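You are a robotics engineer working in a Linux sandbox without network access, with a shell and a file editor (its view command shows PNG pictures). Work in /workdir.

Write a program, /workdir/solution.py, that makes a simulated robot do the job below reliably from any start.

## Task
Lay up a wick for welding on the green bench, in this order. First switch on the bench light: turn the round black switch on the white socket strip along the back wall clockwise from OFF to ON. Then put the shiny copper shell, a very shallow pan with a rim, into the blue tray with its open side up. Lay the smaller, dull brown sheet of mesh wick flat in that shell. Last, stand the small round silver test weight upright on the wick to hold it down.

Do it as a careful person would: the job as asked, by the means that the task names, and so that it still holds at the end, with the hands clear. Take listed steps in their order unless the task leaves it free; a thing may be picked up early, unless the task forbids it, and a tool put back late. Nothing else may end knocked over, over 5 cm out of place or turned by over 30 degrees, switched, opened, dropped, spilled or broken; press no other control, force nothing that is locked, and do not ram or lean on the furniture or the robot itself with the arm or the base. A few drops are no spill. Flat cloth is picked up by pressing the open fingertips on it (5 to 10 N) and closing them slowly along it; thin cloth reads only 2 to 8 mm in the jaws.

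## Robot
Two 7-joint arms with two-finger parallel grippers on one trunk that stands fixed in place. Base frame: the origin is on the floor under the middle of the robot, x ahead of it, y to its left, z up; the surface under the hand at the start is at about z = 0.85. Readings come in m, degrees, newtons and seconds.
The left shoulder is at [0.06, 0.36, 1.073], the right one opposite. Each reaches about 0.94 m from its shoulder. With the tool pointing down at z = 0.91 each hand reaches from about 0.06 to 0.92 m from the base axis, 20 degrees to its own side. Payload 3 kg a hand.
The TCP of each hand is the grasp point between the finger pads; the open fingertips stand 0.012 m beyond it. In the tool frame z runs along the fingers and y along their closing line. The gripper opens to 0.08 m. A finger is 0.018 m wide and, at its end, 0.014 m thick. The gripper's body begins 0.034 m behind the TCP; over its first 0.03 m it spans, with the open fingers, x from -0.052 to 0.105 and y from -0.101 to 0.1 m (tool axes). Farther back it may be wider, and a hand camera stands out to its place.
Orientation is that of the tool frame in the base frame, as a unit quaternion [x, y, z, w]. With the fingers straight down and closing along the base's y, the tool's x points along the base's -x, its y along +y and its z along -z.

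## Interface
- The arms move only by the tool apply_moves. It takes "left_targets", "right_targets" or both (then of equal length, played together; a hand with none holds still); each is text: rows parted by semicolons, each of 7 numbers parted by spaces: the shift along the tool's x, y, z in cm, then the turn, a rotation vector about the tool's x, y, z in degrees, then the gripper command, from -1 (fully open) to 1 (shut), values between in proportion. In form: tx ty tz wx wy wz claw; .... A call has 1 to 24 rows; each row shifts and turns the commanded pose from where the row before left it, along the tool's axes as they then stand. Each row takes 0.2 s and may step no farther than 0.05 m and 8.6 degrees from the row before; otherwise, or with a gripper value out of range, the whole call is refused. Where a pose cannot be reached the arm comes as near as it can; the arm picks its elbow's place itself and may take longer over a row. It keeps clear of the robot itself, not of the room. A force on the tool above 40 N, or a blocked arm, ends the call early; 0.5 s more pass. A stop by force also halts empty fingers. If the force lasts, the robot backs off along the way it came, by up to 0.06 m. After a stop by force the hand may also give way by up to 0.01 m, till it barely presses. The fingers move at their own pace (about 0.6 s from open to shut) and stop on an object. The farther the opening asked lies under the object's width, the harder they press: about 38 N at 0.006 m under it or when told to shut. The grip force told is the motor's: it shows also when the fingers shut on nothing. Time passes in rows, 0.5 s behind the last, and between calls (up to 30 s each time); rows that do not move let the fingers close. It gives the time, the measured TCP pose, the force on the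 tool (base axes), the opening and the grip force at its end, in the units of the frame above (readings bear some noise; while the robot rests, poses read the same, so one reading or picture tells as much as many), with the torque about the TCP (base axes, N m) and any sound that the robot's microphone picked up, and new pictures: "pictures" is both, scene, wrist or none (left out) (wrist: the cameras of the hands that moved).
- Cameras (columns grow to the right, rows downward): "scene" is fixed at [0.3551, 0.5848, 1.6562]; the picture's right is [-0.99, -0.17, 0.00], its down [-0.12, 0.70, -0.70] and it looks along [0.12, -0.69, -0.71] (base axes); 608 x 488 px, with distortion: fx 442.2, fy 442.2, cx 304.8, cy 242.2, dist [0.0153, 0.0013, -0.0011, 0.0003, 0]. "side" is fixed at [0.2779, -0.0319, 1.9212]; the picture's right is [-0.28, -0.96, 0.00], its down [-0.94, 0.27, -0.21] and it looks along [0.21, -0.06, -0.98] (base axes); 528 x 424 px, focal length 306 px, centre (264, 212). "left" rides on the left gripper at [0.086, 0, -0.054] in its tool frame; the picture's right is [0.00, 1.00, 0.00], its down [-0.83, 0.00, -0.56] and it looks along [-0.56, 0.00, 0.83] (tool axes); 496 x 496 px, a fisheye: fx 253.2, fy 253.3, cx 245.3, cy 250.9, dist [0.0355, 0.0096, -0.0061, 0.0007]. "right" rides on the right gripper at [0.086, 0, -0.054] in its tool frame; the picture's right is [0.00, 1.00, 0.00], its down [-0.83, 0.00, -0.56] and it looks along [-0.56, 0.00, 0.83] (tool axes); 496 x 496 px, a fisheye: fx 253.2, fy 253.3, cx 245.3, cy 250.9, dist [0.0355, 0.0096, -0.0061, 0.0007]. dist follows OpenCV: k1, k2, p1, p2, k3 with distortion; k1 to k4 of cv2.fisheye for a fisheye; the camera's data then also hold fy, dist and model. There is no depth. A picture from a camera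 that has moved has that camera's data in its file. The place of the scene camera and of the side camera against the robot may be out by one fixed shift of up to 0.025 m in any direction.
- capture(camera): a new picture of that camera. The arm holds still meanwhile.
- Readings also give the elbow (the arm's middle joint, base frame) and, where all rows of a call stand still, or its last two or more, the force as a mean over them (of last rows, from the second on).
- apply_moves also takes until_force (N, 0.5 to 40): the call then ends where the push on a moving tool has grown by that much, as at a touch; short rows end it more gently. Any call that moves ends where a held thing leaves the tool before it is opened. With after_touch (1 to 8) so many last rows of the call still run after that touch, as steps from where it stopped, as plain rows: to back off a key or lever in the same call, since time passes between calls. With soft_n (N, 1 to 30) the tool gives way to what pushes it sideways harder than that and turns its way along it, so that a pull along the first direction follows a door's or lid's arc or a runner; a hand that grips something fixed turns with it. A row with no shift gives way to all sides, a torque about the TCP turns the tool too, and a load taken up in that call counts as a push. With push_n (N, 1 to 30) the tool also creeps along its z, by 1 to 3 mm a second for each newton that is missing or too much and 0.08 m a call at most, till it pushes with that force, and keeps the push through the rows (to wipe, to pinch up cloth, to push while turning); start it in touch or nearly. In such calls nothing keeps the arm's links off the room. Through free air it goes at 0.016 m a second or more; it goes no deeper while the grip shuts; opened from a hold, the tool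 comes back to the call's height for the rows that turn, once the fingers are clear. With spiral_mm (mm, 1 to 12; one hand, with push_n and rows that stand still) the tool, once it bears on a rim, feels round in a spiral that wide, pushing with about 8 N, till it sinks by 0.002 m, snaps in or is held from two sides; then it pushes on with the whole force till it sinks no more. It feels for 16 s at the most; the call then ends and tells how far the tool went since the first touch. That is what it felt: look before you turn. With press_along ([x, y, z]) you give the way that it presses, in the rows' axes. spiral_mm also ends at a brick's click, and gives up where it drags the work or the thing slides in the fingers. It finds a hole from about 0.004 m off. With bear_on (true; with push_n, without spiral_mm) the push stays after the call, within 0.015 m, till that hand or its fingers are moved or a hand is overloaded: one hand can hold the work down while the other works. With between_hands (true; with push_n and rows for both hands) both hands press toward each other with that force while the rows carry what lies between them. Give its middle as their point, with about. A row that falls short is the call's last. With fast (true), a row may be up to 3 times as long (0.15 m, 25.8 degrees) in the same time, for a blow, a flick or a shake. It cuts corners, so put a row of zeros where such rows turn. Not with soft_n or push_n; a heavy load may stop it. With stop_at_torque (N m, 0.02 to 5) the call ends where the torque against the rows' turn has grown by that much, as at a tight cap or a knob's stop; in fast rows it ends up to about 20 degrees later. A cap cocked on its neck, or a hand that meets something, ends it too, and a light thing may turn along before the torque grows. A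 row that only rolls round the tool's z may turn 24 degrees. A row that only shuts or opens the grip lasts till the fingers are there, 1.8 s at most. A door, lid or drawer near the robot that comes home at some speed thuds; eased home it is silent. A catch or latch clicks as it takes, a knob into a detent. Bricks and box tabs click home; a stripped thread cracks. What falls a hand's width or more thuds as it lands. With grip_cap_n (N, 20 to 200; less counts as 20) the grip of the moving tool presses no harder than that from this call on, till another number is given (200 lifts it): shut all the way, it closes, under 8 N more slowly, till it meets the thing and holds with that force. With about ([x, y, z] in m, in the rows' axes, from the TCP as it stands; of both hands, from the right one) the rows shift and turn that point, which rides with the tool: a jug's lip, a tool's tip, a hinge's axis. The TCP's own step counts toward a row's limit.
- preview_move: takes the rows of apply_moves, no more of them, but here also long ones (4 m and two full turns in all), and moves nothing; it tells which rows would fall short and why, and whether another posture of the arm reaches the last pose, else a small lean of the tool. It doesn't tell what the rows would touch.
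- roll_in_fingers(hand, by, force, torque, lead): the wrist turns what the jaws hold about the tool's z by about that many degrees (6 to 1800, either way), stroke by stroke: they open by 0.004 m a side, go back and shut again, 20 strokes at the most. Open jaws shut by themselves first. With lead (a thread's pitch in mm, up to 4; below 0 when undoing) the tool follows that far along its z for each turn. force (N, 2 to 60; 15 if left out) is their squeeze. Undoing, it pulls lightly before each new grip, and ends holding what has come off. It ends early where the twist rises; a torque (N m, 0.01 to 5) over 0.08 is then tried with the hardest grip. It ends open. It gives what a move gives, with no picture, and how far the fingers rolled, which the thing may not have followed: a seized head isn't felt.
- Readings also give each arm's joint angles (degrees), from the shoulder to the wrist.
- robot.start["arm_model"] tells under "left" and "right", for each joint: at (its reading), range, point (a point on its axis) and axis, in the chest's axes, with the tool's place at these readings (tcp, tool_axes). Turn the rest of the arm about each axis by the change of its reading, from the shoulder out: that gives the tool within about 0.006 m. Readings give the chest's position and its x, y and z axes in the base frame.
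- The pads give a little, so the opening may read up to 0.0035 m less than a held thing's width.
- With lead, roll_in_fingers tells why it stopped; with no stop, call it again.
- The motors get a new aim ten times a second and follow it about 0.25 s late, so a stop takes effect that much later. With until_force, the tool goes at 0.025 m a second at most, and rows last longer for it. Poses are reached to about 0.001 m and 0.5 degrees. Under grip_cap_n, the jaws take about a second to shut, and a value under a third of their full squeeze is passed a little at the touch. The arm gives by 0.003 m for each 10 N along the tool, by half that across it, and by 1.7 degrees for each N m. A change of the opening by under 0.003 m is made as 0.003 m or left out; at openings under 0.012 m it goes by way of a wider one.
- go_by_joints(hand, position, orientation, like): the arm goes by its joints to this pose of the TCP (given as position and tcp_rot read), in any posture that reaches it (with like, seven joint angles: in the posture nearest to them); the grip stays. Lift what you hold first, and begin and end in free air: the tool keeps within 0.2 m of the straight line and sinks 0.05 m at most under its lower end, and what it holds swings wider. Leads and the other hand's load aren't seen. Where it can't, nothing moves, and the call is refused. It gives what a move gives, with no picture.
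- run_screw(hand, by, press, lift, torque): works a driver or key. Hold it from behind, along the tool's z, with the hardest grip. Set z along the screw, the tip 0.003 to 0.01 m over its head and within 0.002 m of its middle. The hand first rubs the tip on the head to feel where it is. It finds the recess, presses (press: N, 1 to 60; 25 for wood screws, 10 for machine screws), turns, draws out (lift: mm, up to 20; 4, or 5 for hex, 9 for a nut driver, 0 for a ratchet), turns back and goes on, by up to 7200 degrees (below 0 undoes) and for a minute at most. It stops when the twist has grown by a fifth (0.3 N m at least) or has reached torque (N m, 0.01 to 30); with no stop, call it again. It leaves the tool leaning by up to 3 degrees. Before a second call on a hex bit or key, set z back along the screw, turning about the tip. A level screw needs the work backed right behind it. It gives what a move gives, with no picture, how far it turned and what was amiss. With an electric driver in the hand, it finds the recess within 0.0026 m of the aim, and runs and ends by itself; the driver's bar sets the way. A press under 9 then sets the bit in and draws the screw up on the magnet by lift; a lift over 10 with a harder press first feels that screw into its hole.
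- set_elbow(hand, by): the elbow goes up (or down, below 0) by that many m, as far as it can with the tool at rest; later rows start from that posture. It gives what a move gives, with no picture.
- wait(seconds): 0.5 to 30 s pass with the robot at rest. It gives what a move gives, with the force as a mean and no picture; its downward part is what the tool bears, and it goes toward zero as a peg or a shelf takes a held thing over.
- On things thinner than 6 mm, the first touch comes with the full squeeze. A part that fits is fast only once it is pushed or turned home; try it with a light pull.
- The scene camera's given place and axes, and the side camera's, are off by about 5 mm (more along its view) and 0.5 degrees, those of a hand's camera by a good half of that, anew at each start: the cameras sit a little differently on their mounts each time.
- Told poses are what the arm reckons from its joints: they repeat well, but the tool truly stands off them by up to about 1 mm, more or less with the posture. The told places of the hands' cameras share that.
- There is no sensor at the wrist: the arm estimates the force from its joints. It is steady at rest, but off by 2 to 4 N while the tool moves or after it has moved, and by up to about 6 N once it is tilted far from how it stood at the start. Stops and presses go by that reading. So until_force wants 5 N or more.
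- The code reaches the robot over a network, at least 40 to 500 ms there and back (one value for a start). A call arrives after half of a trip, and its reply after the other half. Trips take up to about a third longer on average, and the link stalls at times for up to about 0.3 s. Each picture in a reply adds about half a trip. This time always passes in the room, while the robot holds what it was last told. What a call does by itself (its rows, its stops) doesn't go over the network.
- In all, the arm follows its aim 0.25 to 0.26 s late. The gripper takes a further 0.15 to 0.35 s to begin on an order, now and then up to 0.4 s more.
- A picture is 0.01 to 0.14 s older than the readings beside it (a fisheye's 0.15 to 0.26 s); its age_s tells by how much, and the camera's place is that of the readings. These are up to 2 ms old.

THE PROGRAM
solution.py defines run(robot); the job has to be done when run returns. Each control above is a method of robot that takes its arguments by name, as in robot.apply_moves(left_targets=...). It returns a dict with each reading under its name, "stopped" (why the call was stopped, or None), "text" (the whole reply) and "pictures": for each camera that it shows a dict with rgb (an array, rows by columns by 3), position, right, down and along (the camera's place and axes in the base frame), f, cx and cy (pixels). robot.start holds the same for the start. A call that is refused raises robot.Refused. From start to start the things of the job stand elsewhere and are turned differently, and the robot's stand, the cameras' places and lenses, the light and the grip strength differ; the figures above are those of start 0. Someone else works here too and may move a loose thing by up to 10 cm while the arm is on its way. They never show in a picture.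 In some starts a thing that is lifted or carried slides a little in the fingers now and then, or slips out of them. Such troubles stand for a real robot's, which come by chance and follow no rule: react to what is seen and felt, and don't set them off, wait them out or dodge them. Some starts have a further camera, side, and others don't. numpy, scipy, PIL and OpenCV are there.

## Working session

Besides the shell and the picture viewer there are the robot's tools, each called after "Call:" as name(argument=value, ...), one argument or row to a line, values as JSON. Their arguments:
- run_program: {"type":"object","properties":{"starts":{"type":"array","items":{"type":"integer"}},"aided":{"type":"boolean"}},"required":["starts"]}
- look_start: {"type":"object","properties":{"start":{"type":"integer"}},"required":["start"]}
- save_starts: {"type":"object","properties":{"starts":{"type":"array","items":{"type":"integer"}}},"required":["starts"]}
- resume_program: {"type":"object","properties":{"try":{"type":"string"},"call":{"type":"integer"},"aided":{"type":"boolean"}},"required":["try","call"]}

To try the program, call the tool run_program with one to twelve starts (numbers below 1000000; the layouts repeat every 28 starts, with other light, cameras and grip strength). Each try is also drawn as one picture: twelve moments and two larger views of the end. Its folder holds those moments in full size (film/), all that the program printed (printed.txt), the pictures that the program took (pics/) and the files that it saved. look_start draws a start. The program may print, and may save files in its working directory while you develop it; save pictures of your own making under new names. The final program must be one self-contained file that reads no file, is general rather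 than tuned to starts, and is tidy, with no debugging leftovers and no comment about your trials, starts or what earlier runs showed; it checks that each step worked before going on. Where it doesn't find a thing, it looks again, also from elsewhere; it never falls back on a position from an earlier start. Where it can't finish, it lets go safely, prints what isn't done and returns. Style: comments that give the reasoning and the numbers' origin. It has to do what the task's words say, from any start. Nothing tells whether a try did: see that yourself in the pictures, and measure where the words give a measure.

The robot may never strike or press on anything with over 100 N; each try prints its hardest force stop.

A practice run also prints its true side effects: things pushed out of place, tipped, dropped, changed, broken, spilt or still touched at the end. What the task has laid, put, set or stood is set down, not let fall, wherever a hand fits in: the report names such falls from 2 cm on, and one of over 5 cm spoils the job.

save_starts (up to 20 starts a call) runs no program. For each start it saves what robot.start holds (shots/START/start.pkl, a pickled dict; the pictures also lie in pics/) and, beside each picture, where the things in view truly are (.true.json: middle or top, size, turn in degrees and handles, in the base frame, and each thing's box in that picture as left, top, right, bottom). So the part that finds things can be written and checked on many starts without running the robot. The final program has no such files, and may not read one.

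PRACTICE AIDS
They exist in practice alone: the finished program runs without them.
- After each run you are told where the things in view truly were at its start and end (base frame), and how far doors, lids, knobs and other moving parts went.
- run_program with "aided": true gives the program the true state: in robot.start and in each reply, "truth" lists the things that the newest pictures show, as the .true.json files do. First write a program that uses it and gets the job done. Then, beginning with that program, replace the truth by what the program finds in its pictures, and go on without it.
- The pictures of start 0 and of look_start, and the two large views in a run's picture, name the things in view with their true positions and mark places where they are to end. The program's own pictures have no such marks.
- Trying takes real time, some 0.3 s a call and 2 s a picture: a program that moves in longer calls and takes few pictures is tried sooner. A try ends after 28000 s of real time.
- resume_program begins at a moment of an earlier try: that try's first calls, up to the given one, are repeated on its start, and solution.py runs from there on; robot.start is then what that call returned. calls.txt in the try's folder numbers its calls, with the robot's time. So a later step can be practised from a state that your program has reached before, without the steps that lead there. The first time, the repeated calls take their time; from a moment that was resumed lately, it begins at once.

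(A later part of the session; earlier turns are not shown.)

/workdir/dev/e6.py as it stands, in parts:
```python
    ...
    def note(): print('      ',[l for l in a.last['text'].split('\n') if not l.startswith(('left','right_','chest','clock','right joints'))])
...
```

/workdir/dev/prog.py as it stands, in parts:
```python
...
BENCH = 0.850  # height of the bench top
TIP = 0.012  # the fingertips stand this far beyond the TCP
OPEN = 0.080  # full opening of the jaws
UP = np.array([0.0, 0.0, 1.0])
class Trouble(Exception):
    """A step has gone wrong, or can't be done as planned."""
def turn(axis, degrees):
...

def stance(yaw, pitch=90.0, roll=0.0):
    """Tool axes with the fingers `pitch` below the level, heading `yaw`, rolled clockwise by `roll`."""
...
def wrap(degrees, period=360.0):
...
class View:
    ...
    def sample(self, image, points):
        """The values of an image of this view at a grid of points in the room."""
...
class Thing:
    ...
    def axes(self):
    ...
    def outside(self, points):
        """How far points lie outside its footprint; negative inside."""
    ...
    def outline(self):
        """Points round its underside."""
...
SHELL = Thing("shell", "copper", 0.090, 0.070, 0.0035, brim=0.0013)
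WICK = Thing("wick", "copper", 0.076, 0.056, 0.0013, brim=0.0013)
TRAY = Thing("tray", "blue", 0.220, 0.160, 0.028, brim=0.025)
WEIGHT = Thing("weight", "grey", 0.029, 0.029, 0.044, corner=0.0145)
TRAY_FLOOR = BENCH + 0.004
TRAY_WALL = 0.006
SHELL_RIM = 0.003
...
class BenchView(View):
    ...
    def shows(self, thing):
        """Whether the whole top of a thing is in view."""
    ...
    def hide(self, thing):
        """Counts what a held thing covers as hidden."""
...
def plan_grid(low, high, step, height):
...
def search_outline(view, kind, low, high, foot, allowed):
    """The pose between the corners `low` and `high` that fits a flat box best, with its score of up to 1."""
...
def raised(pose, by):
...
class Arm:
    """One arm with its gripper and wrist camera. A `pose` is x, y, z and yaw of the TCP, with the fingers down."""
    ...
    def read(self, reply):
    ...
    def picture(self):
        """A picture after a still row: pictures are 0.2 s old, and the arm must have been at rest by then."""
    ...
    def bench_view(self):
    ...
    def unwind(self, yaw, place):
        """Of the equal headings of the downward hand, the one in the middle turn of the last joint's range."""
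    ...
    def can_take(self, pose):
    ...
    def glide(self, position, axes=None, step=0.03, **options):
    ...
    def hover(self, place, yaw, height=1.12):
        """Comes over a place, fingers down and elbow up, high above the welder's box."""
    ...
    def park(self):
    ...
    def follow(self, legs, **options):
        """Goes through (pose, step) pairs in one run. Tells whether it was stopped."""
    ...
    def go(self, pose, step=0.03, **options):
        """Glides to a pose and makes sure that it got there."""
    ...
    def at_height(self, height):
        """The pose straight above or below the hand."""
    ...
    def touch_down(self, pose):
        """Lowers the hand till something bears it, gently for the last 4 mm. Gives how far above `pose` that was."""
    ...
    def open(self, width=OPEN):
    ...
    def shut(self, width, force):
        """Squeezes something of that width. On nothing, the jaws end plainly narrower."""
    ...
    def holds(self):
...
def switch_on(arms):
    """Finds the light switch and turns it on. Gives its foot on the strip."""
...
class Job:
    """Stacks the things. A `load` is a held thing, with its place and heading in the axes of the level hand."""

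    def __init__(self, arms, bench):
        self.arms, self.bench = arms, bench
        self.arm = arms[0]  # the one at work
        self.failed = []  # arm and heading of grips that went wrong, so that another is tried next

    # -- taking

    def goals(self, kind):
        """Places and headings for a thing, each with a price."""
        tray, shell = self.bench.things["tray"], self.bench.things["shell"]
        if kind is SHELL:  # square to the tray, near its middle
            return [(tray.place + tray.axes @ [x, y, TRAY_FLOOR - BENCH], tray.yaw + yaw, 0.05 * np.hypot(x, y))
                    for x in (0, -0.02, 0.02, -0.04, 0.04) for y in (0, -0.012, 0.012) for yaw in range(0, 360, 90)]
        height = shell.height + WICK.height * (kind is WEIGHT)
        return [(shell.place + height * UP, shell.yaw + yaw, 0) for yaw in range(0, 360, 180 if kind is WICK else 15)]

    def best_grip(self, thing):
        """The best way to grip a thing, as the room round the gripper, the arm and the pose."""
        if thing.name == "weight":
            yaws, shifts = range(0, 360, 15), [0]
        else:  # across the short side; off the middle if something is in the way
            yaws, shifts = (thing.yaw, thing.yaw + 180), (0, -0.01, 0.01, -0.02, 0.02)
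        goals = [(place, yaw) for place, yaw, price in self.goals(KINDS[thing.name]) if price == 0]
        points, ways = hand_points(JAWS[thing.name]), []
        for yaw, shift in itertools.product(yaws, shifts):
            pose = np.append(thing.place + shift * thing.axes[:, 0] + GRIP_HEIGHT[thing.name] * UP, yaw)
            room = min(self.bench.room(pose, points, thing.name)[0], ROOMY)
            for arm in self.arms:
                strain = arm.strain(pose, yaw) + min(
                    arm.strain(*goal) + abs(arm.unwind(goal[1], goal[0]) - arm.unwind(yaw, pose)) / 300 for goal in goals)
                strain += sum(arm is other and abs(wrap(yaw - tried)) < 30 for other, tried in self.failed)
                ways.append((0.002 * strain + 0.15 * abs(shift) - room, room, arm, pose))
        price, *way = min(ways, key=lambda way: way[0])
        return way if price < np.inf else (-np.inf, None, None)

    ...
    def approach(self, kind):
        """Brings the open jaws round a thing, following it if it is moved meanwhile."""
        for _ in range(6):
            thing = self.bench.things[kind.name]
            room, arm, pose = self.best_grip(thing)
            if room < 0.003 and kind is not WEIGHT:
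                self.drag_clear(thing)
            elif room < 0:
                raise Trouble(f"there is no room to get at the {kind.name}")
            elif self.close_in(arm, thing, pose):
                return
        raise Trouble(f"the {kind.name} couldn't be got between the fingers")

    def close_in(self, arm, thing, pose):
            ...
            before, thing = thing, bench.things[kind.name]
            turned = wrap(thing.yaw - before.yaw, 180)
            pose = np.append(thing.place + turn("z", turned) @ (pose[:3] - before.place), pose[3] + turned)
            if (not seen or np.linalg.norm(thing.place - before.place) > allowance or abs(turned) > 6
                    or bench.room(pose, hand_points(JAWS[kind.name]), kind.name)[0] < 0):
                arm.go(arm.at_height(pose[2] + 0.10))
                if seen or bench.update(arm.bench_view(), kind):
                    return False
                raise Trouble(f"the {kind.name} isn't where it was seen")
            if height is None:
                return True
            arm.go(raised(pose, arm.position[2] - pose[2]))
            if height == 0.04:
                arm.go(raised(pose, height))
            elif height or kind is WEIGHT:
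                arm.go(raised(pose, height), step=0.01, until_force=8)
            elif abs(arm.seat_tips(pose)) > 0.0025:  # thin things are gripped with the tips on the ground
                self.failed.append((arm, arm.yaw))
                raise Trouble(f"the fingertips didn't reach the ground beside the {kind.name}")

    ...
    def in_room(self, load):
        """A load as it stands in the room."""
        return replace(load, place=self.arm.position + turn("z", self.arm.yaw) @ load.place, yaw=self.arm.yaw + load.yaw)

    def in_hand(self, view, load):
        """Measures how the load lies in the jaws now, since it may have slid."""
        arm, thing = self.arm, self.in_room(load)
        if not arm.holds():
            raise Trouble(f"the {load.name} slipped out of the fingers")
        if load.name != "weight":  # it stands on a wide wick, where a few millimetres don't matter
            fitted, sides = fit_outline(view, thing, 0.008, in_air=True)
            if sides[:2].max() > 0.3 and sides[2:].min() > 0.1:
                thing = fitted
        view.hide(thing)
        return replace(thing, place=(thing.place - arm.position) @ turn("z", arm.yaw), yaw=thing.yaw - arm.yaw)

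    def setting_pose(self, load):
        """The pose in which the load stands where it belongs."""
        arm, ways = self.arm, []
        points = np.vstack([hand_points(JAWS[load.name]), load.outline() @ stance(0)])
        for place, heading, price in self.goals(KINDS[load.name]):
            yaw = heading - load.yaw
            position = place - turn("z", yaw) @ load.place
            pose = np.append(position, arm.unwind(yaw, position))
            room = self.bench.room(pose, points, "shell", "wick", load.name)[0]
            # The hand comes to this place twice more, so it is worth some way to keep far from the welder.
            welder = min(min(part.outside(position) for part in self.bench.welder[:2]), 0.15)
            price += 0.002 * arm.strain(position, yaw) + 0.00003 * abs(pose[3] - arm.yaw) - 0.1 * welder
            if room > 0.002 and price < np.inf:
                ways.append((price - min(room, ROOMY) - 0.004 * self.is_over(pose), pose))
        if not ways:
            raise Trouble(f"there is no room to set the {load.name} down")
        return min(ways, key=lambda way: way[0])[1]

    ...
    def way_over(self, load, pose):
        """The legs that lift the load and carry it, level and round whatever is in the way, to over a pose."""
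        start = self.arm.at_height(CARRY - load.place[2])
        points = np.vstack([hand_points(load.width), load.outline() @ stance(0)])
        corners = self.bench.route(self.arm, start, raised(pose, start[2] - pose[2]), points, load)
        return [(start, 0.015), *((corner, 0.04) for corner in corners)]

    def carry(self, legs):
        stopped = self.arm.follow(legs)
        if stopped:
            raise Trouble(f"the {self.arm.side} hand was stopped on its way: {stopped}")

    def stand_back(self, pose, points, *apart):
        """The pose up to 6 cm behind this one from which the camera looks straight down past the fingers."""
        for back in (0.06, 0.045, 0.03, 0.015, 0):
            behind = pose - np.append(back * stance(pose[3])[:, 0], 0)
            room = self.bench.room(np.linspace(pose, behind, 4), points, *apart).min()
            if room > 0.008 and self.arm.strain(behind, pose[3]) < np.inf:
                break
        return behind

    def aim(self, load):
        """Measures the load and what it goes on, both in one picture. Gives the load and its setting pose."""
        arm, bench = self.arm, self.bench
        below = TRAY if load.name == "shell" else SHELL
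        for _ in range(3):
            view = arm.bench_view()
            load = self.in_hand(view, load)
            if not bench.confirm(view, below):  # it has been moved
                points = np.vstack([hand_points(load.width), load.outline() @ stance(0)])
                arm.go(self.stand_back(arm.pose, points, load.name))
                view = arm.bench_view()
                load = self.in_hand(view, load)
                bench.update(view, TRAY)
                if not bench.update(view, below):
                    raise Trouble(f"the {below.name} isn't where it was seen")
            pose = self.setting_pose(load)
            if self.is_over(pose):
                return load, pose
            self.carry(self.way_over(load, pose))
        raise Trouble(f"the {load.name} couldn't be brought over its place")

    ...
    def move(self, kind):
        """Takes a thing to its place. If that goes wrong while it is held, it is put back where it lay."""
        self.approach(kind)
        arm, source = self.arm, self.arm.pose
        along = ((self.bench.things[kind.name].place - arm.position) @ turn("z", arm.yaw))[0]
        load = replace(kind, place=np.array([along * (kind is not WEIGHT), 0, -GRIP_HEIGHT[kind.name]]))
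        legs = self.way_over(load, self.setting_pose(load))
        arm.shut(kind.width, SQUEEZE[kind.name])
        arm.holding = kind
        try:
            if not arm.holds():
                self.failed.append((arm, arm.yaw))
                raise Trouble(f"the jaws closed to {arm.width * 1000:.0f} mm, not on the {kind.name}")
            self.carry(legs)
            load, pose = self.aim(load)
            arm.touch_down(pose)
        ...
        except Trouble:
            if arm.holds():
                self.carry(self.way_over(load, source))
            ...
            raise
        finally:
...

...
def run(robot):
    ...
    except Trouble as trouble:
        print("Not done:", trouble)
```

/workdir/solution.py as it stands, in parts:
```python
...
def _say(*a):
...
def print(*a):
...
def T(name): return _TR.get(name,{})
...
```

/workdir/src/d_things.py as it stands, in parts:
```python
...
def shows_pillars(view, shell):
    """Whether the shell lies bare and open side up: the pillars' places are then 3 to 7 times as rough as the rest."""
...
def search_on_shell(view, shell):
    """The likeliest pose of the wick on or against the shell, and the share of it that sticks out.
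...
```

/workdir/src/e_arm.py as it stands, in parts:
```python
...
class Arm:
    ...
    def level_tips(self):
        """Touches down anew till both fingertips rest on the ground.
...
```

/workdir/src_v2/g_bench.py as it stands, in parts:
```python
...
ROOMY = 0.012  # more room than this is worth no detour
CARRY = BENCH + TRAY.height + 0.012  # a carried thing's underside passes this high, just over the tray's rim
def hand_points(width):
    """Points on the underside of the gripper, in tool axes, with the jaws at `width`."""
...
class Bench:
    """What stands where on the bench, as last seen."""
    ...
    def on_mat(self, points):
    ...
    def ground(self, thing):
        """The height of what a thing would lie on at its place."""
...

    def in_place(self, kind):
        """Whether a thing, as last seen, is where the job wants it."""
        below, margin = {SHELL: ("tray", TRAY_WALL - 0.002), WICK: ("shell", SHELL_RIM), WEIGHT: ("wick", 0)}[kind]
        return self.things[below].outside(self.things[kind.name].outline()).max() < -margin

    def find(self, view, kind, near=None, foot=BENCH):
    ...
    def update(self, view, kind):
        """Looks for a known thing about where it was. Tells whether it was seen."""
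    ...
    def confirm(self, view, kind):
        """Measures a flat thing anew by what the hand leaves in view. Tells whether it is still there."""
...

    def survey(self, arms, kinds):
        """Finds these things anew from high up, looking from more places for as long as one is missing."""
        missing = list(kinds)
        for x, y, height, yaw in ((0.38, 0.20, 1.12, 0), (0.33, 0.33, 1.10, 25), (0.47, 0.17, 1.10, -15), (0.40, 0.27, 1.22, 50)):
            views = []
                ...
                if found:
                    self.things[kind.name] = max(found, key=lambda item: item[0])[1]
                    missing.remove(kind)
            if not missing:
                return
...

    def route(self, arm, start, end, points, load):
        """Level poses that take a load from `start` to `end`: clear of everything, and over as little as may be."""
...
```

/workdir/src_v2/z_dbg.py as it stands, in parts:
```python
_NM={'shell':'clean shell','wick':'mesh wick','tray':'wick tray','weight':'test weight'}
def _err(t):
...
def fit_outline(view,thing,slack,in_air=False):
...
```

```bash
cd /workdir && python3 - <<'E'
def sub(path,a,b):
    s=open(path).read(); assert s.count(a)==1,(path,a[:50],s.count(a)); open(path,'w').write(s.replace(a,b))
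B='src/g_bench.py'
sub(B,'''    def in_place(self, kind):
        """Whether a thing, as last seen, is where the job wants it."""
        below, margin = {SHELL: ("tray", TRAY_WALL - 0.002), WICK: ("shell", SHELL_RIM), WEIGHT: ("wick", 0)}[kind]
        return self.things[below].outside(self.things[kind.name].outline()).max() < -margin
''','''    def note(self, thing):
        self.things[thing.name] = replace(thing, place=np.append(thing.place[:2], self.ground(thing)), pitch=0.0)

    def in_place(self, kind):
        """Whether a thing, as last seen, is where the job wants it."""
        below, margin = {SHELL: ("tray", TRAY_WALL), WICK: ("shell", SHELL_RIM), WEIGHT: ("wick", 0.005)}[kind]
        return self.things[below].outside(self.things[kind.name].outline()).max() < -margin

    def leans(self, thing):
        """Whether a plate reaches over one of the tray's walls."""
        depth = self.things["tray"].outside(thing.outline())
        return depth.min() < 0 and depth.max() > -TRAY_WALL
''')
sub(B,'''    def survey(self, arms, kinds):
        """Finds these things anew from high up, looking from more places for as long as one is missing."""
        missing = list(kinds)
''','''    def update_on_shell(self, view):
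        """Looks for the wick on the shell, from close by. Tells whether it is there."""
        shell = self.things["shell"]
        if np.linalg.norm(view.origin - shell.place) > 0.21 or not view.shows(shell):
            return False
        wick, excess = search_on_shell(view, shell)
        seen = excess > 0.04 or not shows_pillars(view, shell)
        if seen:
            self.note(wick)
        return seen

    def update_leaning(self, view, kind):
        """Looks for a plate that has come to lie on the tray's wall, where its outline fits only roughly."""
        tray, other = self.things["tray"], self.things["wick" if kind is SHELL else "shell"]
        thing, score = search_outline(view, kind, tray.place[:2] - 0.17, tray.place[:2] + 0.17, BENCH + TRAY.height / 2,
                                      lambda points: (abs(tray.outside(points)) < 0.05) & (other.outside(points) > 0))
        seen = score > 0.4 and self.leans(thing)
        if seen:
            self.note(thing)
        return seen

    def spot(self, view, kind):
        """Looks for a thing that has been handled, and so may lie anyhow. Tells whether it was seen."""
        return (self.update(view, kind) or kind is WICK and self.update_on_shell(view)
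                or kind is not WEIGHT and self.update_leaning(view, kind))

    def survey(self, arms, kinds):
        """Finds these things anew from high up, looking from more places for as long as one is missing."""
        missing = list(kinds)
''')
sub(B,'''                    self.things[kind.name] = max(found, key=lambda item: item[0])[1]
                    missing.remove(kind)
''','''                    self.note(max(found, key=lambda item: item[0])[1])
                if found or kind.name in self.things and kind is not TRAY and any(self.spot(view, kind) for view in views):
                    missing.remove(kind)
''')
E
cat > src/h_job.py <<'E'
# ---------------------------------------------------------------------------------------------- the job

JAWS = {"shell": OPEN, "wick": 0.070, "weight": 0.056}  # the opening that each thing is approached with
SLIDING_JAWS = 0.016  # tips this far apart both fit on the wick, and can still turn it
SQUEEZE = {"shell": 20, "wick": 20, "weight": 40}  # N; the thin parts get the lightest grip there is
GRIP_HEIGHT = {"shell": TIP, "wick": TIP, "weight": 0.020}  # the TCP above the thing's underside
KINDS = {kind.name: kind for kind in (TRAY, SHELL, WICK, WEIGHT)}
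LOOKING = BENCH + 0.085  # the TCP's height for a close look, with the fingertips well above the weight
ATTEMPTS = 45  # three moves do the job; the rest is for things that slip or are moved


class Job:
    """Stacks the things. A `load` is a held thing, with its place and heading in the axes of the level hand."""

    def __init__(self, arms, bench):
        self.arms, self.bench = arms, bench
        self.arm = arms[0]  # the one at work
        self.aside = bench.things["weight"].place  # where the weight can wait if it is in the way
        self.failed = []  # arm and heading of tries that went wrong, so that another is chosen next

    # -- getting there

    def strain(self, arm, pose):
        return arm.strain(pose, pose[3]) + sum(arm is other and abs(wrap(pose[3] - yaw)) < 30 for other, yaw in self.failed)

    def rise(self):
        for arm in self.arms:
            if arm.position[2] < 1.09:
                arm.glide([*arm.position[:2], 1.10])

    def travel(self, arm, pose, width):
        """Brings the empty hand to a pose: straight if that is near and clear, else from above."""
        self.arm, pose = arm, np.append(pose[:3], arm.unwind(pose[3], pose))
        way = np.linspace(arm.pose, pose, 12)
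        if (arm.position[2] > 1.05 or np.linalg.norm(arm.position - pose[:3]) > 0.2 or not all(map(arm.can_take, way))
                or self.bench.room(way, hand_points(OPEN)).min() < 0.005):
            self.rise()
            self.arms[arm is self.arms[0]].park()
            self.failed.append((arm, pose[3]))
            arm.hover(pose, pose[3])
            self.failed.pop()
        arm.opening = width
        arm.go(pose)

    def stand_back(self, pose, points, *apart):
        """The pose up to 6 cm behind this one from which the camera looks straight down past the fingers."""
        for back in (0.06, 0.045, 0.03, 0.015, 0):
            behind = pose - np.append(back * stance(pose[3])[:, 0], 0)
            room = self.bench.room(np.linspace(pose, behind, 4), points, *apart).min()
            if room > 0.008 and self.arm.strain(behind, pose[3]) < np.inf:
                break
        return behind

    def look_at(self, place, height):
        """A view from right above a place, with as little moving as may be."""
        points, ways = hand_points(OPEN), []
        for arm, turned, back in itertools.product(self.arms, range(-180, 180, 15), (0.06, 0.03, 0)):
            yaw = arm.yaw + turned
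            pose = np.array([*(place - back * stance(yaw)[:, 0])[:2], height, yaw])
            if self.bench.room(pose, points)[0] > 0.008:
                price = 0.3 * self.strain(arm, pose) + (arm is not self.arm) + abs(turned) / 180 - 10 * back
                ways.append((price, arm, pose))
        price, arm, pose = min(ways, key=lambda way: way[0], default=(np.inf,) * 3)
        if price == np.inf:
            raise Trouble("there is no room for a close look")
        self.travel(arm, pose, OPEN)
        return arm.bench_view()

    # -- taking

    def goals(self, kind):
        """Places and headings for a thing, each with a price."""
        tray, shell = self.bench.things["tray"], self.bench.things["shell"]
        if kind is SHELL:  # square to the tray, near its middle
            return [(tray.place + tray.axes @ [x, y, TRAY_FLOOR - BENCH], tray.yaw + yaw, 0.05 * np.hypot(x, y))
                    for x in (0, -0.02, 0.02, -0.04, 0.04) for y in (0, -0.012, 0.012) for yaw in range(0, 360, 90)]
        if kind is WICK:
            return [(shell.place + shell.height * UP, shell.yaw + yaw, 0) for yaw in (0, 180)]
        place = shell.place + (shell.height + WICK.height) * UP if self.next_step() is WEIGHT else self.aside
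        return [(place, shell.yaw + yaw, 0) for yaw in range(0, 360, 15)]

    def best_grip(self, thing):
        """The best way to grip a thing, as the room round the gripper, the arm and the pose."""
        if thing.name == "weight":
            yaws, shifts = range(0, 360, 15), [0]
        else:  # across the short side; off the middle if something is in the way
            yaws, shifts = (thing.yaw, thing.yaw + 180), (0, -0.01, 0.01, -0.02, 0.02)
        goals = [(place, yaw) for place, yaw, price in self.goals(KINDS[thing.name]) if price == 0]
        points, ways = hand_points(JAWS[thing.name]), []
        for yaw, shift in itertools.product(yaws, shifts):
            pose = np.append(thing.place + shift * thing.axes[:, 0] + GRIP_HEIGHT[thing.name] * UP, yaw)
            room = min(self.bench.room(pose, points, thing.name)[0], ROOMY)
            for arm in self.arms:
                strain = self.strain(arm, pose) + min(
                    arm.strain(*goal) + abs(arm.unwind(goal[1], goal[0]) - arm.unwind(yaw, pose)) / 300 for goal in goals)
                ways.append((0.002 * strain + 0.15 * abs(shift) - room, room, arm, pose))
        price, *way = min(ways, key=lambda way: way[0])
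        return way if price < np.inf else (-np.inf, None, None)

    def approach(self, kind):
        """Brings the open jaws round a thing. They come down in stages, and it is measured anew at each."""
        bench, thing = self.bench, self.bench.things[kind.name]
        room, arm, pose = self.best_grip(thing)
        if room < 0:
            raise Trouble(f"there is no room to get at the {kind.name}")
        self.travel(arm, raised(pose, 0.10), JAWS[kind.name])
        for height, allowance in ((0.04, 0.015), (0.008, 0.005), (0, 0.005)):
            if kind is WEIGHT and height == 0.008:  # from lower down its top is seen edge-on
                continue
            view = arm.bench_view()
            for other in (TRAY, WEIGHT):
                if height == 0.04 and other is not kind and view.shows(bench.things[other.name]):
                    bench.update(view, other)
            seen = bench.update(view, kind)
            before, thing = thing, bench.things[kind.name]
            turned = wrap(thing.yaw - before.yaw, 180)
            pose = np.append(thing.place + turn("z", turned) @ (pose[:3] - before.place), pose[3] + turned)
            if (not seen or np.linalg.norm(thing.place - before.place) > allowance or abs(turned) > 6
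                    or bench.room(pose, hand_points(JAWS[kind.name]), kind.name)[0] < 0):
                raise Trouble(f"the {kind.name} isn't where it was seen")
            arm.go(raised(pose, arm.position[2] - pose[2]))
            if height == 0.04:
                arm.go(raised(pose, height))
            elif height or kind is WEIGHT:
                arm.go(raised(pose, height), step=0.01, until_force=8)
        if kind is not WEIGHT:  # thin things are gripped with the tips on the ground
            if abs(arm.touch_down(pose)) > 0.0025:
                self.failed.append((arm, arm.yaw))
                raise Trouble(f"the fingertips didn't reach the ground beside the {kind.name}")
            if not bench.update(arm.bench_view(), kind) or np.linalg.norm(bench.things[kind.name].place - thing.place) > 0.003:
                raise Trouble(f"the {kind.name} isn't between the fingers")
            arm.level_tips()

    def grip(self, kind):
        arm = self.arm
        arm.shut(kind.width, SQUEEZE[kind.name])
        arm.holding = kind
        if not arm.holds():
            arm.opening, arm.holding = arm.width, None  # the tips may stand on it, so they are lifted before they part
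            arm.glide(arm.position + 0.006 * UP)
            arm.open(JAWS[kind.name])
            raise Trouble(f"the jaws didn't close on the {kind.name}")

    # -- sliding

    def slide(self, thing, place, yaw):
        """Slides a plate to a place and heading, under both fingertips."""
        bench, kind, points, ways = self.bench, KINDS[thing.name], hand_points(SLIDING_JAWS), []
        turned = wrap(yaw - thing.yaw, 180)
        for heading, x, y in itertools.product(range(0, 360, 15), (0, -0.01, 0.01, -0.02, 0.02), (0, -0.015, 0.015)):
            touch = thing.axes @ [x, y, thing.height + TIP]
            start = np.append(thing.place + touch, heading)
            end = np.append(np.append(place[:2], thing.place[2]) + turn("z", turned) @ touch, heading + turned)
            if thing.outside(start[:3] + np.outer([-0.015, 0.015], stance(heading)[:, 1])).max() < -0.009:
                room = min(bench.room(np.linspace(start, end, 5), points, "shell", "wick").min(), ROOMY)
                for arm in self.arms:
                    if arm.can_take([*end[:3], arm.unwind(heading, start) + turned]):
                        strain = self.strain(arm, start) + (arm is not self.arm) + abs(wrap(heading - arm.yaw)) / 180
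                        ways.append((0.2 * np.hypot(x, y) + 0.002 * strain - room, room, arm, start, end))
        price, room, arm, start, end = min(ways, key=lambda way: way[0], default=(np.inf, 0, None, None, None))
        if price == np.inf or room < 0.002:
            raise Trouble(f"there is no room to slide the {kind.name}")
        self.travel(arm, raised(start, LOOKING - start[2]), SLIDING_JAWS)
        arm.go(raised(start, 0.035), until_force=8)
        arm.touch_down(start)
        view = arm.bench_view()
        between = arm.position + plan_grid((-0.008, -0.004), (0.008, 0.004), 0.002, TIP) @ arm.axes.T
        if np.nanmean(view.sample(view.maps["copper"], between)) < 0.3:  # the bare tips would stick or take the tray along
            raise Trouble(f"the {kind.name} isn't under the fingertips")
        arm.follow([(arm.pose + (end - start), 0.004)], push_n=4)
        bench.note(replace(thing, place=place, yaw=thing.yaw + turned))

    def clear_spot(self, thing):
        """The nearest place on the mat to which a plate can be slid, so that the gripper has room round it."""
        others = self.bench.welder + [other for name, other in self.bench.things.items() if name != thing.name]
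        gaps = [min(other.outside(thing.outline()).min(), 0.002) for other in others]
        spots = []
        for length, heading in itertools.product((0.03, 0.05, 0.07, 0.09, 0.12), range(0, 360, 15)):
            way = [replace(thing, place=thing.place + turn("z", heading)[:, 0] * far) for far in np.arange(length, 0, -0.01)]
            rim = np.vstack([step.outline() for step in way])
            if (self.bench.on_mat(way[0].outline()).all() and all(other.outside(way[0].outline()).min() > 0.008 for other in others)
                    and all(other.outside(rim).min() > gap - 0.001 for other, gap in zip(others, gaps))):
                spots.append((min(self.best_grip(way[0])[0], ROOMY) - 0.05 * length, way[0].place))
        if not spots:
            raise Trouble(f"there is no room to get at the {thing.name}")
        return max(spots, key=lambda spot: spot[0])[1]

    # -- carrying and setting down

    def in_room(self, load):
        """A load as it stands in the room."""
        return replace(load, place=self.arm.position + turn("z", self.arm.yaw) @ load.place, yaw=self.arm.yaw + load.yaw)

    def in_hand(self, view, load):
        """Measures how the load lies in the jaws now, since it may have slid."""
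        arm, thing = self.arm, self.in_room(load)
        if not arm.holds():
            raise Trouble(f"the {load.name} slipped out of the fingers")
        if load.name != "weight":  # it stands on a wide wick, where a few millimetres don't matter
            fitted, sides = fit_outline(view, thing, 0.008, in_air=True)
            if sides[:2].max() > 0.3 and sides[2:].min() > 0.1:
                thing = fitted
        view.hide(thing)
        return replace(thing, place=(thing.place - arm.position) @ turn("z", arm.yaw), yaw=thing.yaw - arm.yaw)

    def setting_pose(self, load):
        """The pose in which the load stands where it belongs."""
        arm, ways = self.arm, []
        points = np.vstack([hand_points(JAWS[load.name]), load.outline() @ stance(0)])
        for place, heading, price in self.goals(KINDS[load.name]):
            yaw = heading - load.yaw
            position = place - turn("z", yaw) @ load.place
            pose = np.append(position, arm.unwind(yaw, position))
            room = self.bench.room(pose, points, "shell", "wick", load.name)[0]
            # The hand comes to this place twice more, so it is worth some way to keep far from the welder.
            welder = min(min(part.outside(position) for part in self.bench.welder[:2]), 0.15)
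            price += 0.002 * arm.strain(position, yaw) + 0.00003 * abs(pose[3] - arm.yaw) - 0.1 * welder
            if room > 0.002 and price < np.inf:
                ways.append((price - min(room, ROOMY) - 0.004 * self.is_over(pose), pose))
        if not ways:
            raise Trouble(f"there is no room to set the {load.name} down")
        return min(ways, key=lambda way: way[0])[1]

    def is_over(self, pose):
        return np.linalg.norm(pose[:2] - self.arm.position[:2]) < 0.008 and abs(pose[3] - self.arm.yaw) < 5

    def way_over(self, load, pose):
        """The legs that lift the load and carry it, level and round whatever is in the way, to over a pose."""
        start = self.arm.at_height(CARRY - load.place[2])
        points = np.vstack([hand_points(load.width), load.outline() @ stance(0)])
        corners = self.bench.route(self.arm, start, raised(pose, start[2] - pose[2]), points, load)
        return [(start, 0.015), *((corner, 0.04) for corner in corners)]

    def carry(self, legs):
        stopped = self.arm.follow(legs)
        if stopped:
            raise Trouble(f"the {self.arm.side} hand was stopped on its way: {stopped}")

    def aim(self, load):
        """Measures the load and what it goes on, both in one picture. Gives the load and its setting pose."""
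        arm, bench = self.arm, self.bench
        below = TRAY if load.name == "shell" else SHELL
        for _ in range(3):
            view = arm.bench_view()
            load = self.in_hand(view, load)
            if self.next_step().name == load.name and not bench.confirm(view, below):  # it has been moved
                points = np.vstack([hand_points(load.width), load.outline() @ stance(0)])
                arm.go(self.stand_back(arm.pose, points, load.name))
                view = arm.bench_view()
                load = self.in_hand(view, load)
                bench.update(view, TRAY)
                if not bench.update(view, below):
                    raise Trouble(f"the {below.name} isn't where it was seen")
            pose = self.setting_pose(load)
            if self.is_over(pose):
                return load, pose
            self.carry(self.way_over(load, pose))
        raise Trouble(f"the {load.name} couldn't be brought over its place")

    def move(self, kind):
        """Takes a thing to its place. If that goes wrong while it is held, it is put back where it lay."""
        self.approach(kind)
        arm, source = self.arm, self.arm.pose
        along = ((self.bench.things[kind.name].place - arm.position) @ turn("z", arm.yaw))[0]
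        load = replace(kind, place=np.array([along * (kind is not WEIGHT), 0, -GRIP_HEIGHT[kind.name]]))
        self.failed.append((arm, arm.yaw))
        legs = self.way_over(load, self.setting_pose(load))
        self.failed.pop()
        self.grip(kind)
        try:
            self.carry(legs)
            load, pose = self.aim(load)
            arm.touch_down(pose)
        except Trouble:
            if arm.holds():
                self.failed.append((arm, source[3]))
                self.carry(self.way_over(load, source))
                arm.touch_down(source)
            raise
        finally:
            self.bench.note(self.in_room(load))
            arm.open(load.width + 0.010)

    # -- checking and deciding

    def review(self, kind):
        """Lifts the hand off a thing, and sees where that has got to and whether the stack has been disturbed."""
        bench, arm = self.bench, self.arm
        if arm.position[2] < LOOKING - 0.005:
            arm.glide(arm.position + 0.02 * UP, step=0.005)
            arm.glide([*arm.position[:2], max(LOOKING, arm.position[2])])
        place = bench.things[kind.name].place
        for middle, height in ((place, LOOKING), (place, LOOKING + 0.085), (bench.things["shell"].place, LOOKING)):
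            try:
                view = self.look_at(middle, height)
            except Trouble as trouble:
                print(f"Looking for the {kind.name}:", trouble)
                continue
            for lower in (TRAY, SHELL):
                if lower is not kind and not bench.confirm(view, lower) and view.shows(bench.things[lower.name]):
                    bench.update(view, lower)
            if bench.spot(view, kind):
                return
        self.rise()
        bench.survey(self.arms, [TRAY, kind])

    def next_step(self):
        """The first thing that the pictures don't show in its place."""
        return next((kind for kind in (SHELL, WICK, WEIGHT) if not self.bench.in_place(kind)), None)

    def next_action(self, kind):
        """What brings a step nearer: a thing to be moved, with the place and heading if it is to be slid."""
        bench = self.bench
        tray, shell, wick, weight = (bench.things[name] for name in KINDS)
        if kind is WEIGHT or tray.outside(weight.place) < 0:
            return WEIGHT, None
        thing = bench.things[kind.name]
        stuck = bench.leans(thing) or self.best_grip(thing)[0] < 0.003
        if kind is WICK and shell.outside(wick.outline()).min() < -0.004:
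            return WICK, (shell.place, shell.yaw)
        if kind is WICK and stuck and tray.outside(wick.place) < -TRAY_WALL / 2:  # each gets one half of the tray
            half = 0.052 * tray.axes[:, 0] * np.sign((wick.place - shell.place) @ tray.axes[:, 0])
            if np.linalg.norm((shell.place - tray.place + half)[:2]) > 0.01:
                return SHELL, (tray.place - half, tray.yaw)
            return WICK, (tray.place + half, tray.yaw)
        over_shell = np.append(shell.place + (shell.height + TIP) * UP, shell.yaw)
        cramped = bench.room([over_shell, over_shell + [0, 0, 0, 180]], hand_points(JAWS["wick"]), "shell", "wick").max() < 0.004
        if tray.outside(shell.place) < -TRAY_WALL / 2 and (kind is SHELL or cramped):
            return SHELL, (tray.place, shell.yaw + wrap(tray.yaw - shell.yaw, 90))
        return kind, (self.clear_spot(thing), thing.yaw) if stuck else None

    def lay_up(self):
        """Works at the first step that isn't done, and looks at the outcome, until all are."""
        for _ in range(ATTEMPTS):
            step = kind = self.next_step()
            if step is None:
                return
            try:
                kind, goal = self.next_action(step)
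                if goal:
                    self.slide(self.bench.things[kind.name], *goal)
                else:
                    self.move(kind)
                self.failed = []
            except (Trouble, self.arm.robot.Refused) as trouble:
                print(f"With the {kind.name}:", trouble)
            self.review(kind)
            if kind is not step:
                self.review(step)
        raise Trouble(f"the {step.name} could not be placed")


def run(robot):
    arms = [Arm(robot, "left"), Arm(robot, "right")]
    try:
        bench = Bench(switch_on(arms))
        bench.survey(arms, KINDS.values())
        job = Job(arms, bench)
        job.lay_up()
        job.rise()
    except Trouble as trouble:
        print("Not done:", trouble)
E
cat >> src/z_dbg.py <<'E'
def _log(cls,name,fmt):
    f=getattr(cls,name)
    def g(self,*a):
        r=f(self,*a); _say('    ',name,fmt(self,a,r)); return r
    setattr(cls,name,g)
_log(Bench,'update_on_shell',lambda s,a,r:f"{r} "+(f"{((s.things['wick'].place-s.things['shell'].place)@s.things['shell'].axes*1000).round(1)} {_err(s.things['wick'])}" if r else ''))
_log(Bench,'update_leaning',lambda s,a,r:f"{r} "+(_err(s.things[a[1].name]) if r else ''))
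_log(Job,'next_action',lambda s,a,r:f"##### step {a[0].name}: {r[0].name} {r[1]}")
_log(Job,'aim',lambda s,a,r:f"{(r[0].place*1000).round(1)} yaw {r[0].yaw:.1f} pitch {r[0].pitch:.1f}")
_ja=Job.lay_up
def _lay(self):
    try: _ja(self)
    finally:
        s,w,g,t=(T(_NM[n]) for n in('shell','wick','weight','tray'))
        a=turn('z',s['yaw'])
        _print('END wick',((np.array(w['centre'])-s['centre'])@a*1000).round(1),'yaw',round(wrap(w['yaw']-s['yaw'],180)),'tilt',w['tilt'],'| weight',((np.array(g['centre'])-w['centre'])@a*1000).round(1),'tilt',g['tilt'],'| shell',((np.array(s['centre'])-t['centre'])@turn('z',t['yaw'])*1000).round(),s['tilt'])
Job.lay_up=_lay
E
sh dev/build.sh src/z_dbg.py; python3 -c "import ast;ast.parse(open('solution.py').read())"; python3 -m pyflakes dev/prog.py 2>/dev/null | head
```

```text
(no output)
```

Call:
run_program(
  starts=[0,1,3,4,22],
  aided=true,
)

```text
start 0: the program ran to its end; ended at 188 s after 108 calls; force stops 0; side effects: none; picture: runs/020_start0/film.png
truly, at the start (base frame, m): wick bench light switch middle [0.929, -0.02, 1.05], turned to 0.0 degrees (shut 0.0, open 90.0); clean shell middle [0.401, -0.214, 0.852], turned 152.0 degrees; wick tray top [0.47, 0.019, 0.854], turned -115.0 degrees; mesh wick middle [0.272, 0.112, 0.851], turned 158.0 degrees; test weight middle [0.303, 0.026, 0.872], turned -126.0 degrees; spot welder ram middle [0.635, -0.45, 1.049], slid to -0.0 (shut 0.0, open 0.04); spot welder lever middle [0.673, -0.501, 1.172], turned to -0.0 degrees (shut 0.0, open 75.0); spot welder power switch middle [0.548, -0.22, 0.91], turned to 0.0 degrees (shut 0.0, open 90.0); wick tray middle [0.47, 0.019, 0.864], turned -115.0 degrees
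truly, at the end (base frame, m): wick bench light switch middle [0.929, -0.02, 1.05], turned to 90.0 degrees (shut 0.0, open 90.0); clean shell middle [0.471, 0.02, 0.856], turned 155.0 degrees; wick tray top [0.47, 0.019, 0.854], turned -115.0 degrees; mesh wick middle [0.471, 0.018, 0.858], turned 155.0 degrees; test weight middle [0.472, 0.018, 0.881], turned -121.0 degrees; wick tray middle [0.47, 0.019, 0.864], turned -115.0 degrees; spot welder power switch middle [0.548, -0.22, 0.91], turned to 0.0 degrees (shut 0.0, open 90.0); spot welder lever middle [0.673, -0.501, 1.172], turned to -0.0 degrees (shut 0.0, open 75.0); spot welder ram middle [0.635, -0.45, 1.049], slid to -0.0 (shut 0.0, open 0.04); hand brush middle [0.29, -0.811, 0.889], turned 90.0 degrees; powder spoon middle [0.39, -0.73, 0.857], turned -10.0 degrees
truly, parts that move: wick bench light switch turns from 0 (shut) to 90 (open) degrees: 0 at the start, 0 to 90 on the way, 90 at the end; spot welder ram slides from 0 (shut) to 40 (open) mm: -0 at the start, -0 to -0 on the way, -0 at the end; spot welder lever turns from 0 (shut) to 75 (open) degrees: -0 at the start, -0 to -0 on the way, -0 at the end; spot welder power switch turns from 0 (shut) to 90 (open) degrees: 0 at the start, 0 to 0 on the way, 0 at the end; wick bench shells drawer slides from 0 (shut) to 384 (open) mm: 0 at the start, 0 to 0 on the way, 0 at the end
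END wick [-0.8  1.8  2. ] yaw 0 tilt 0 | weight [-0.9 -0.4 23. ] tilt 0 | shell [-1.  0. -8.] 0

start 1: the program ran to its end; ended at 172 s after 101 calls; force stops 0; side effects: none; picture: runs/020_start1/film.png
truly, at the start (base frame, m): wick bench light switch middle [0.929, -0.02, 1.05], turned to 0.0 degrees (shut 0.0, open 90.0); clean shell middle [0.302, -0.047, 0.852], turned -10.0 degrees; wick tray top [0.457, -0.005, 0.854], turned 95.0 degrees; mesh wick middle [0.315, -0.151, 0.851], turned -42.0 degrees; test weight middle [0.257, 0.145, 0.872], turned -120.0 degrees; spot welder ram middle [0.635, -0.45, 1.049], slid to -0.0 (shut 0.0, open 0.04); spot welder lever middle [0.673, -0.501, 1.172], turned to -0.0 degrees (shut 0.0, open 75.0); spot welder power switch middle [0.548, -0.22, 0.91], turned to 0.0 degrees (shut 0.0, open 90.0); mesh roll middle [0.76, 0.12, 1.6], turned -91.0 degrees; wick tray middle [0.457, -0.005, 0.864], turned 95.0 degrees
truly, at the end (base frame, m): wick bench light switch middle [0.929, -0.02, 1.05], turned to 90.0 degrees (shut 0.0, open 90.0); clean shell middle [0.457, -0.005, 0.856], turned 5.0 degrees; wick tray top [0.457, -0.006, 0.854], turned 95.0 degrees; mesh wick middle [0.459, -0.007, 0.858], turned 4.0 degrees; test weight middle [0.457, -0.004, 0.881], turned -115.0 degrees; wick tray middle [0.457, -0.006, 0.864], turned 95.0 degrees; spot welder power switch middle [0.548, -0.22, 0.91], turned to 0.0 degrees (shut 0.0, open 90.0); contact thermometer middle [0.375, 0.764, 0.862], turned 70.0 degrees
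truly, parts that move: wick bench light switch turns from 0 (shut) to 90 (open) degrees: 0 at the start, 0 to 90 on the way, 90 at the end; spot welder ram slides from 0 (shut) to 40 (open) mm: -0 at the start, -0 to -0 on the way, -0 at the end; spot welder lever turns from 0 (shut) to 75 (open) degrees: -0 at the start, -0 to -0 on the way, -0 at the end; spot welder power switch turns from 0 (shut) to 90 (open) degrees: 0 at the start, 0 to 0 on the way, 0 at the end; wick bench shells drawer slides from 0 (shut) to 384 (open) mm: 0 at the start, 0 to 0 on the way, 0 at the end; wick bench powder drawer slides from 0 (shut) to 384 (open) mm: 0 at the start, 0 to 0 on the way, 0 at the end
With the shell: the shell isn't where it was seen
END wick [ 1.8 -2.2  2. ] yaw -1 tilt 0 | weight [-1.7  3.2 23. ] tilt 0 | shell [ 1. -0. -8.] 0

start 3: the program ran to its end; ended at 304 s after 172 calls; force stops 0; side effects: none; picture: runs/020_start3/film.png
truly, at the start (base frame, m): wick bench light switch middle [0.929, 0.03, 1.05], turned to 0.0 degrees (shut 0.0, open 90.0); clean shell middle [0.272, -0.128, 0.852], turned -73.0 degrees; wick tray top [0.505, 0.053, 0.854], turned -169.0 degrees; mesh wick middle [0.398, 0.278, 0.851], turned -86.0 degrees; test weight middle [0.266, 0.095, 0.872], turned -140.0 degrees; spot welder lever middle [0.673, -0.451, 1.172], turned to -0.0 degrees (shut 0.0, open 75.0); spot welder ram middle [0.635, -0.4, 1.049], slid to -0.0 (shut 0.0, open 0.04); spot welder power switch middle [0.548, -0.17, 0.91], turned to 0.0 degrees (shut 0.0, open 90.0)
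truly, at the end (base frame, m): wick bench light switch middle [0.929, 0.03, 1.05], turned to 90.0 degrees (shut 0.0, open 90.0); clean shell middle [0.481, 0.062, 0.856], turned -79.0 degrees; wick tray top [0.503, 0.053, 0.854], turned -169.0 degrees; mesh wick middle [0.481, 0.062, 0.858], turned -78.0 degrees; test weight middle [0.482, 0.062, 0.881], turned -145.0 degrees; wick tray middle [0.503, 0.053, 0.864], turned -169.0 degrees; spot welder power switch middle [0.548, -0.17, 0.91], turned to 0.0 degrees (shut 0.0, open 90.0); contact thermometer middle [0.375, 0.814, 0.862], turned 70.0 degrees
truly, parts that move: wick bench light switch turns from 0 (shut) to 90 (open) degrees: 0 at the start, 0 to 90 on the way, 90 at the end; spot welder lever turns from 0 (shut) to 75 (open) degrees: -0 at the start, -0 to -0 on the way, -0 at the end; spot welder ram slides from 0 (shut) to 40 (open) mm: -0 at the start, -0 to -0 on the way, -0 at the end; spot welder power switch turns from 0 (shut) to 90 (open) degrees: 0 at the start, 0 to 0 on the way, 0 at the end; wick bench shells drawer slides from 0 (shut) to 384 (open) mm: 0 at the start, 0 to 0 on the way, 0 at the end; wick bench powder drawer slides from 0 (shut) to 384 (open) mm: 0 at the start, 0 to 0 on the way, 0 at the end
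With the shell: the shell isn't where it was seen
With the wick: the jaws didn't close on the wick
With the wick: the wick slipped out of the fingers
END wick [0. 0. 2.] yaw 1 tilt 0 | weight [ 0.2  1.  23. ] tilt 0 | shell [ 20. -13.  -8.] 0

start 4: the program ran to its end; ended at 270 s after 153 calls; force stops 0; side effects: none; picture: runs/020_start4/film.png
truly, at the start (base frame, m): wick bench light switch middle [0.929, 0.03, 1.05], turned to 0.0 degrees (shut 0.0, open 90.0); clean shell middle [0.427, -0.253, 0.852], turned 73.0 degrees; wick tray top [0.501, 0.073, 0.854], turned -65.0 degrees; mesh wick middle [0.28, 0.131, 0.851], turned -72.0 degrees; test weight middle [0.473, 0.249, 0.872], turned 20.0 degrees; spot welder lever middle [0.674, -0.451, 1.172], turned to -0.0 degrees (shut 0.0, open 75.0); spot welder ram middle [0.635, -0.4, 1.049], slid to -0.0 (shut 0.0, open 0.04); spot welder power switch middle [0.548, -0.17, 0.91], turned to 0.0 degrees (shut 0.0, open 90.0); mesh roll middle [0.76, -0.041, 1.6], turned -87.0 degrees; wick tray middle [0.501, 0.073, 0.864], turned -65.0 degrees; mesh roll middle [0.76, 0.066, 1.6], turned -90.0 degrees
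truly, at the end (base frame, m): wick bench light switch middle [0.929, 0.03, 1.05], turned to 90.0 degrees (shut 0.0, open 90.0); clean shell middle [0.501, 0.074, 0.856], turned 25.0 degrees; wick tray top [0.501, 0.075, 0.854], turned -65.0 degrees; mesh wick middle [0.503, 0.075, 0.858], turned -155.0 degrees; test weight middle [0.502, 0.072, 0.881], turned 15.0 degrees; wick tray middle [0.501, 0.075, 0.864], turned -65.0 degrees; spot welder power switch middle [0.548, -0.17, 0.91], turned to 0.0 degrees (shut 0.0, open 90.0); hand brush middle [0.29, -0.761, 0.889], turned 90.0 degrees; spot welder lever middle [0.674, -0.451, 1.172], turned to -0.0 degrees (shut 0.0, open 75.0); spot welder ram middle [0.635, -0.4, 1.049], slid to -0.0 (shut 0.0, open 0.04); powder spoon middle [0.39, -0.68, 0.857], turned -10.0 degrees; powder cup middle [0.43, -0.77, 0.888], turned 90.0 degrees
truly, parts that move: wick bench light switch turns from 0 (shut) to 90 (open) degrees: 0 at the start, 0 to 90 on the way, 90 at the end; spot welder lever turns from 0 (shut) to 75 (open) degrees: -0 at the start, -0 to -0 on the way, -0 at the end; spot welder ram slides from 0 (shut) to 40 (open) mm: -0 at the start, -0 to -0 on the way, -0 at the end; spot welder power switch turns from 0 (shut) to 90 (open) degrees: 0 at the start, 0 to 0 on the way, 0 at the end
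With the shell: the shell slipped out of the fingers
With the wick: the jaws didn't close on the wick
END wick [2.2 0.1 2. ] yaw 0 tilt 0 | weight [-2.2 -2.3 23. ] tilt 0 | shell [ 1. -0. -8.] 0

start 22: the program ran to its end; ended at 189 s after 105 calls; force stops 0; side effects: none; picture: runs/020_start22/film.png
truly, at the start (base frame, m): wick bench light switch middle [0.929, -0.02, 1.05], turned to 0.0 degrees (shut 0.0, open 90.0); clean shell middle [0.314, -0.087, 0.852], turned -90.0 degrees; wick tray top [0.471, -0.147, 0.854], turned 83.0 degrees; mesh wick middle [0.474, 0.199, 0.851], turned -152.0 degrees; test weight middle [0.358, 0.213, 0.872], turned -43.0 degrees; spot welder lever middle [0.673, -0.501, 1.172], turned to -0.0 degrees (shut 0.0, open 75.0); spot welder ram middle [0.635, -0.45, 1.049], slid to -0.0 (shut 0.0, open 0.04); powder can middle [0.765, -0.319, 1.574], turned -92.0 degrees; powder can middle [0.764, -0.199, 1.574], turned -88.0 degrees; spot welder power switch middle [0.548, -0.22, 0.91], turned to 0.0 degrees (shut 0.0, open 90.0); mesh roll middle [0.76, -0.092, 1.6], turned -87.0 degrees
truly, at the end (base frame, m): wick bench light switch middle [0.929, -0.02, 1.05], turned to 90.0 degrees (shut 0.0, open 90.0); clean shell middle [0.463, -0.124, 0.856], turned -7.0 degrees; wick tray top [0.471, -0.147, 0.854], turned 83.0 degrees; mesh wick middle [0.467, -0.125, 0.858], turned 174.0 degrees; test weight middle [0.465, -0.125, 0.881], turned -80.0 degrees; wick tray middle [0.471, -0.147, 0.864], turned 83.0 degrees; spot welder power switch middle [0.548, -0.22, 0.91], turned to 0.0 degrees (shut 0.0, open 90.0); contact thermometer middle [0.375, 0.764, 0.862], turned 70.0 degrees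; spot welder ram middle [0.635, -0.45, 1.049], slid to -0.0 (shut 0.0, open 0.04)
truly, parts that move: wick bench light switch turns from 0 (shut) to 90 (open) degrees: 0 at the start, 0 to 90 on the way, 90 at the end; spot welder lever turns from 0 (shut) to 75 (open) degrees: -0 at the start, -0 to -0 on the way, -0 at the end; spot welder ram slides from 0 (shut) to 40 (open) mm: -0 at the start, -0 to -0 on the way, -0 at the end; spot welder power switch turns from 0 (shut) to 90 (open) degrees: 0 at the start, 0 to 0 on the way, 0 at the end; wick bench shells drawer slides from 0 (shut) to 384 (open) mm: 0 at the start, 0 to 0 on the way, 0 at the end
With the shell: the shell isn't where it was seen
With the shell: the shell slipped out of the fingers
END wick [ 4.1 -0.5  2. ] yaw 1 tilt 0 | weight [-2.  -0.2 23. ] tilt 0 | shell [22. 11. -8.] 0
```

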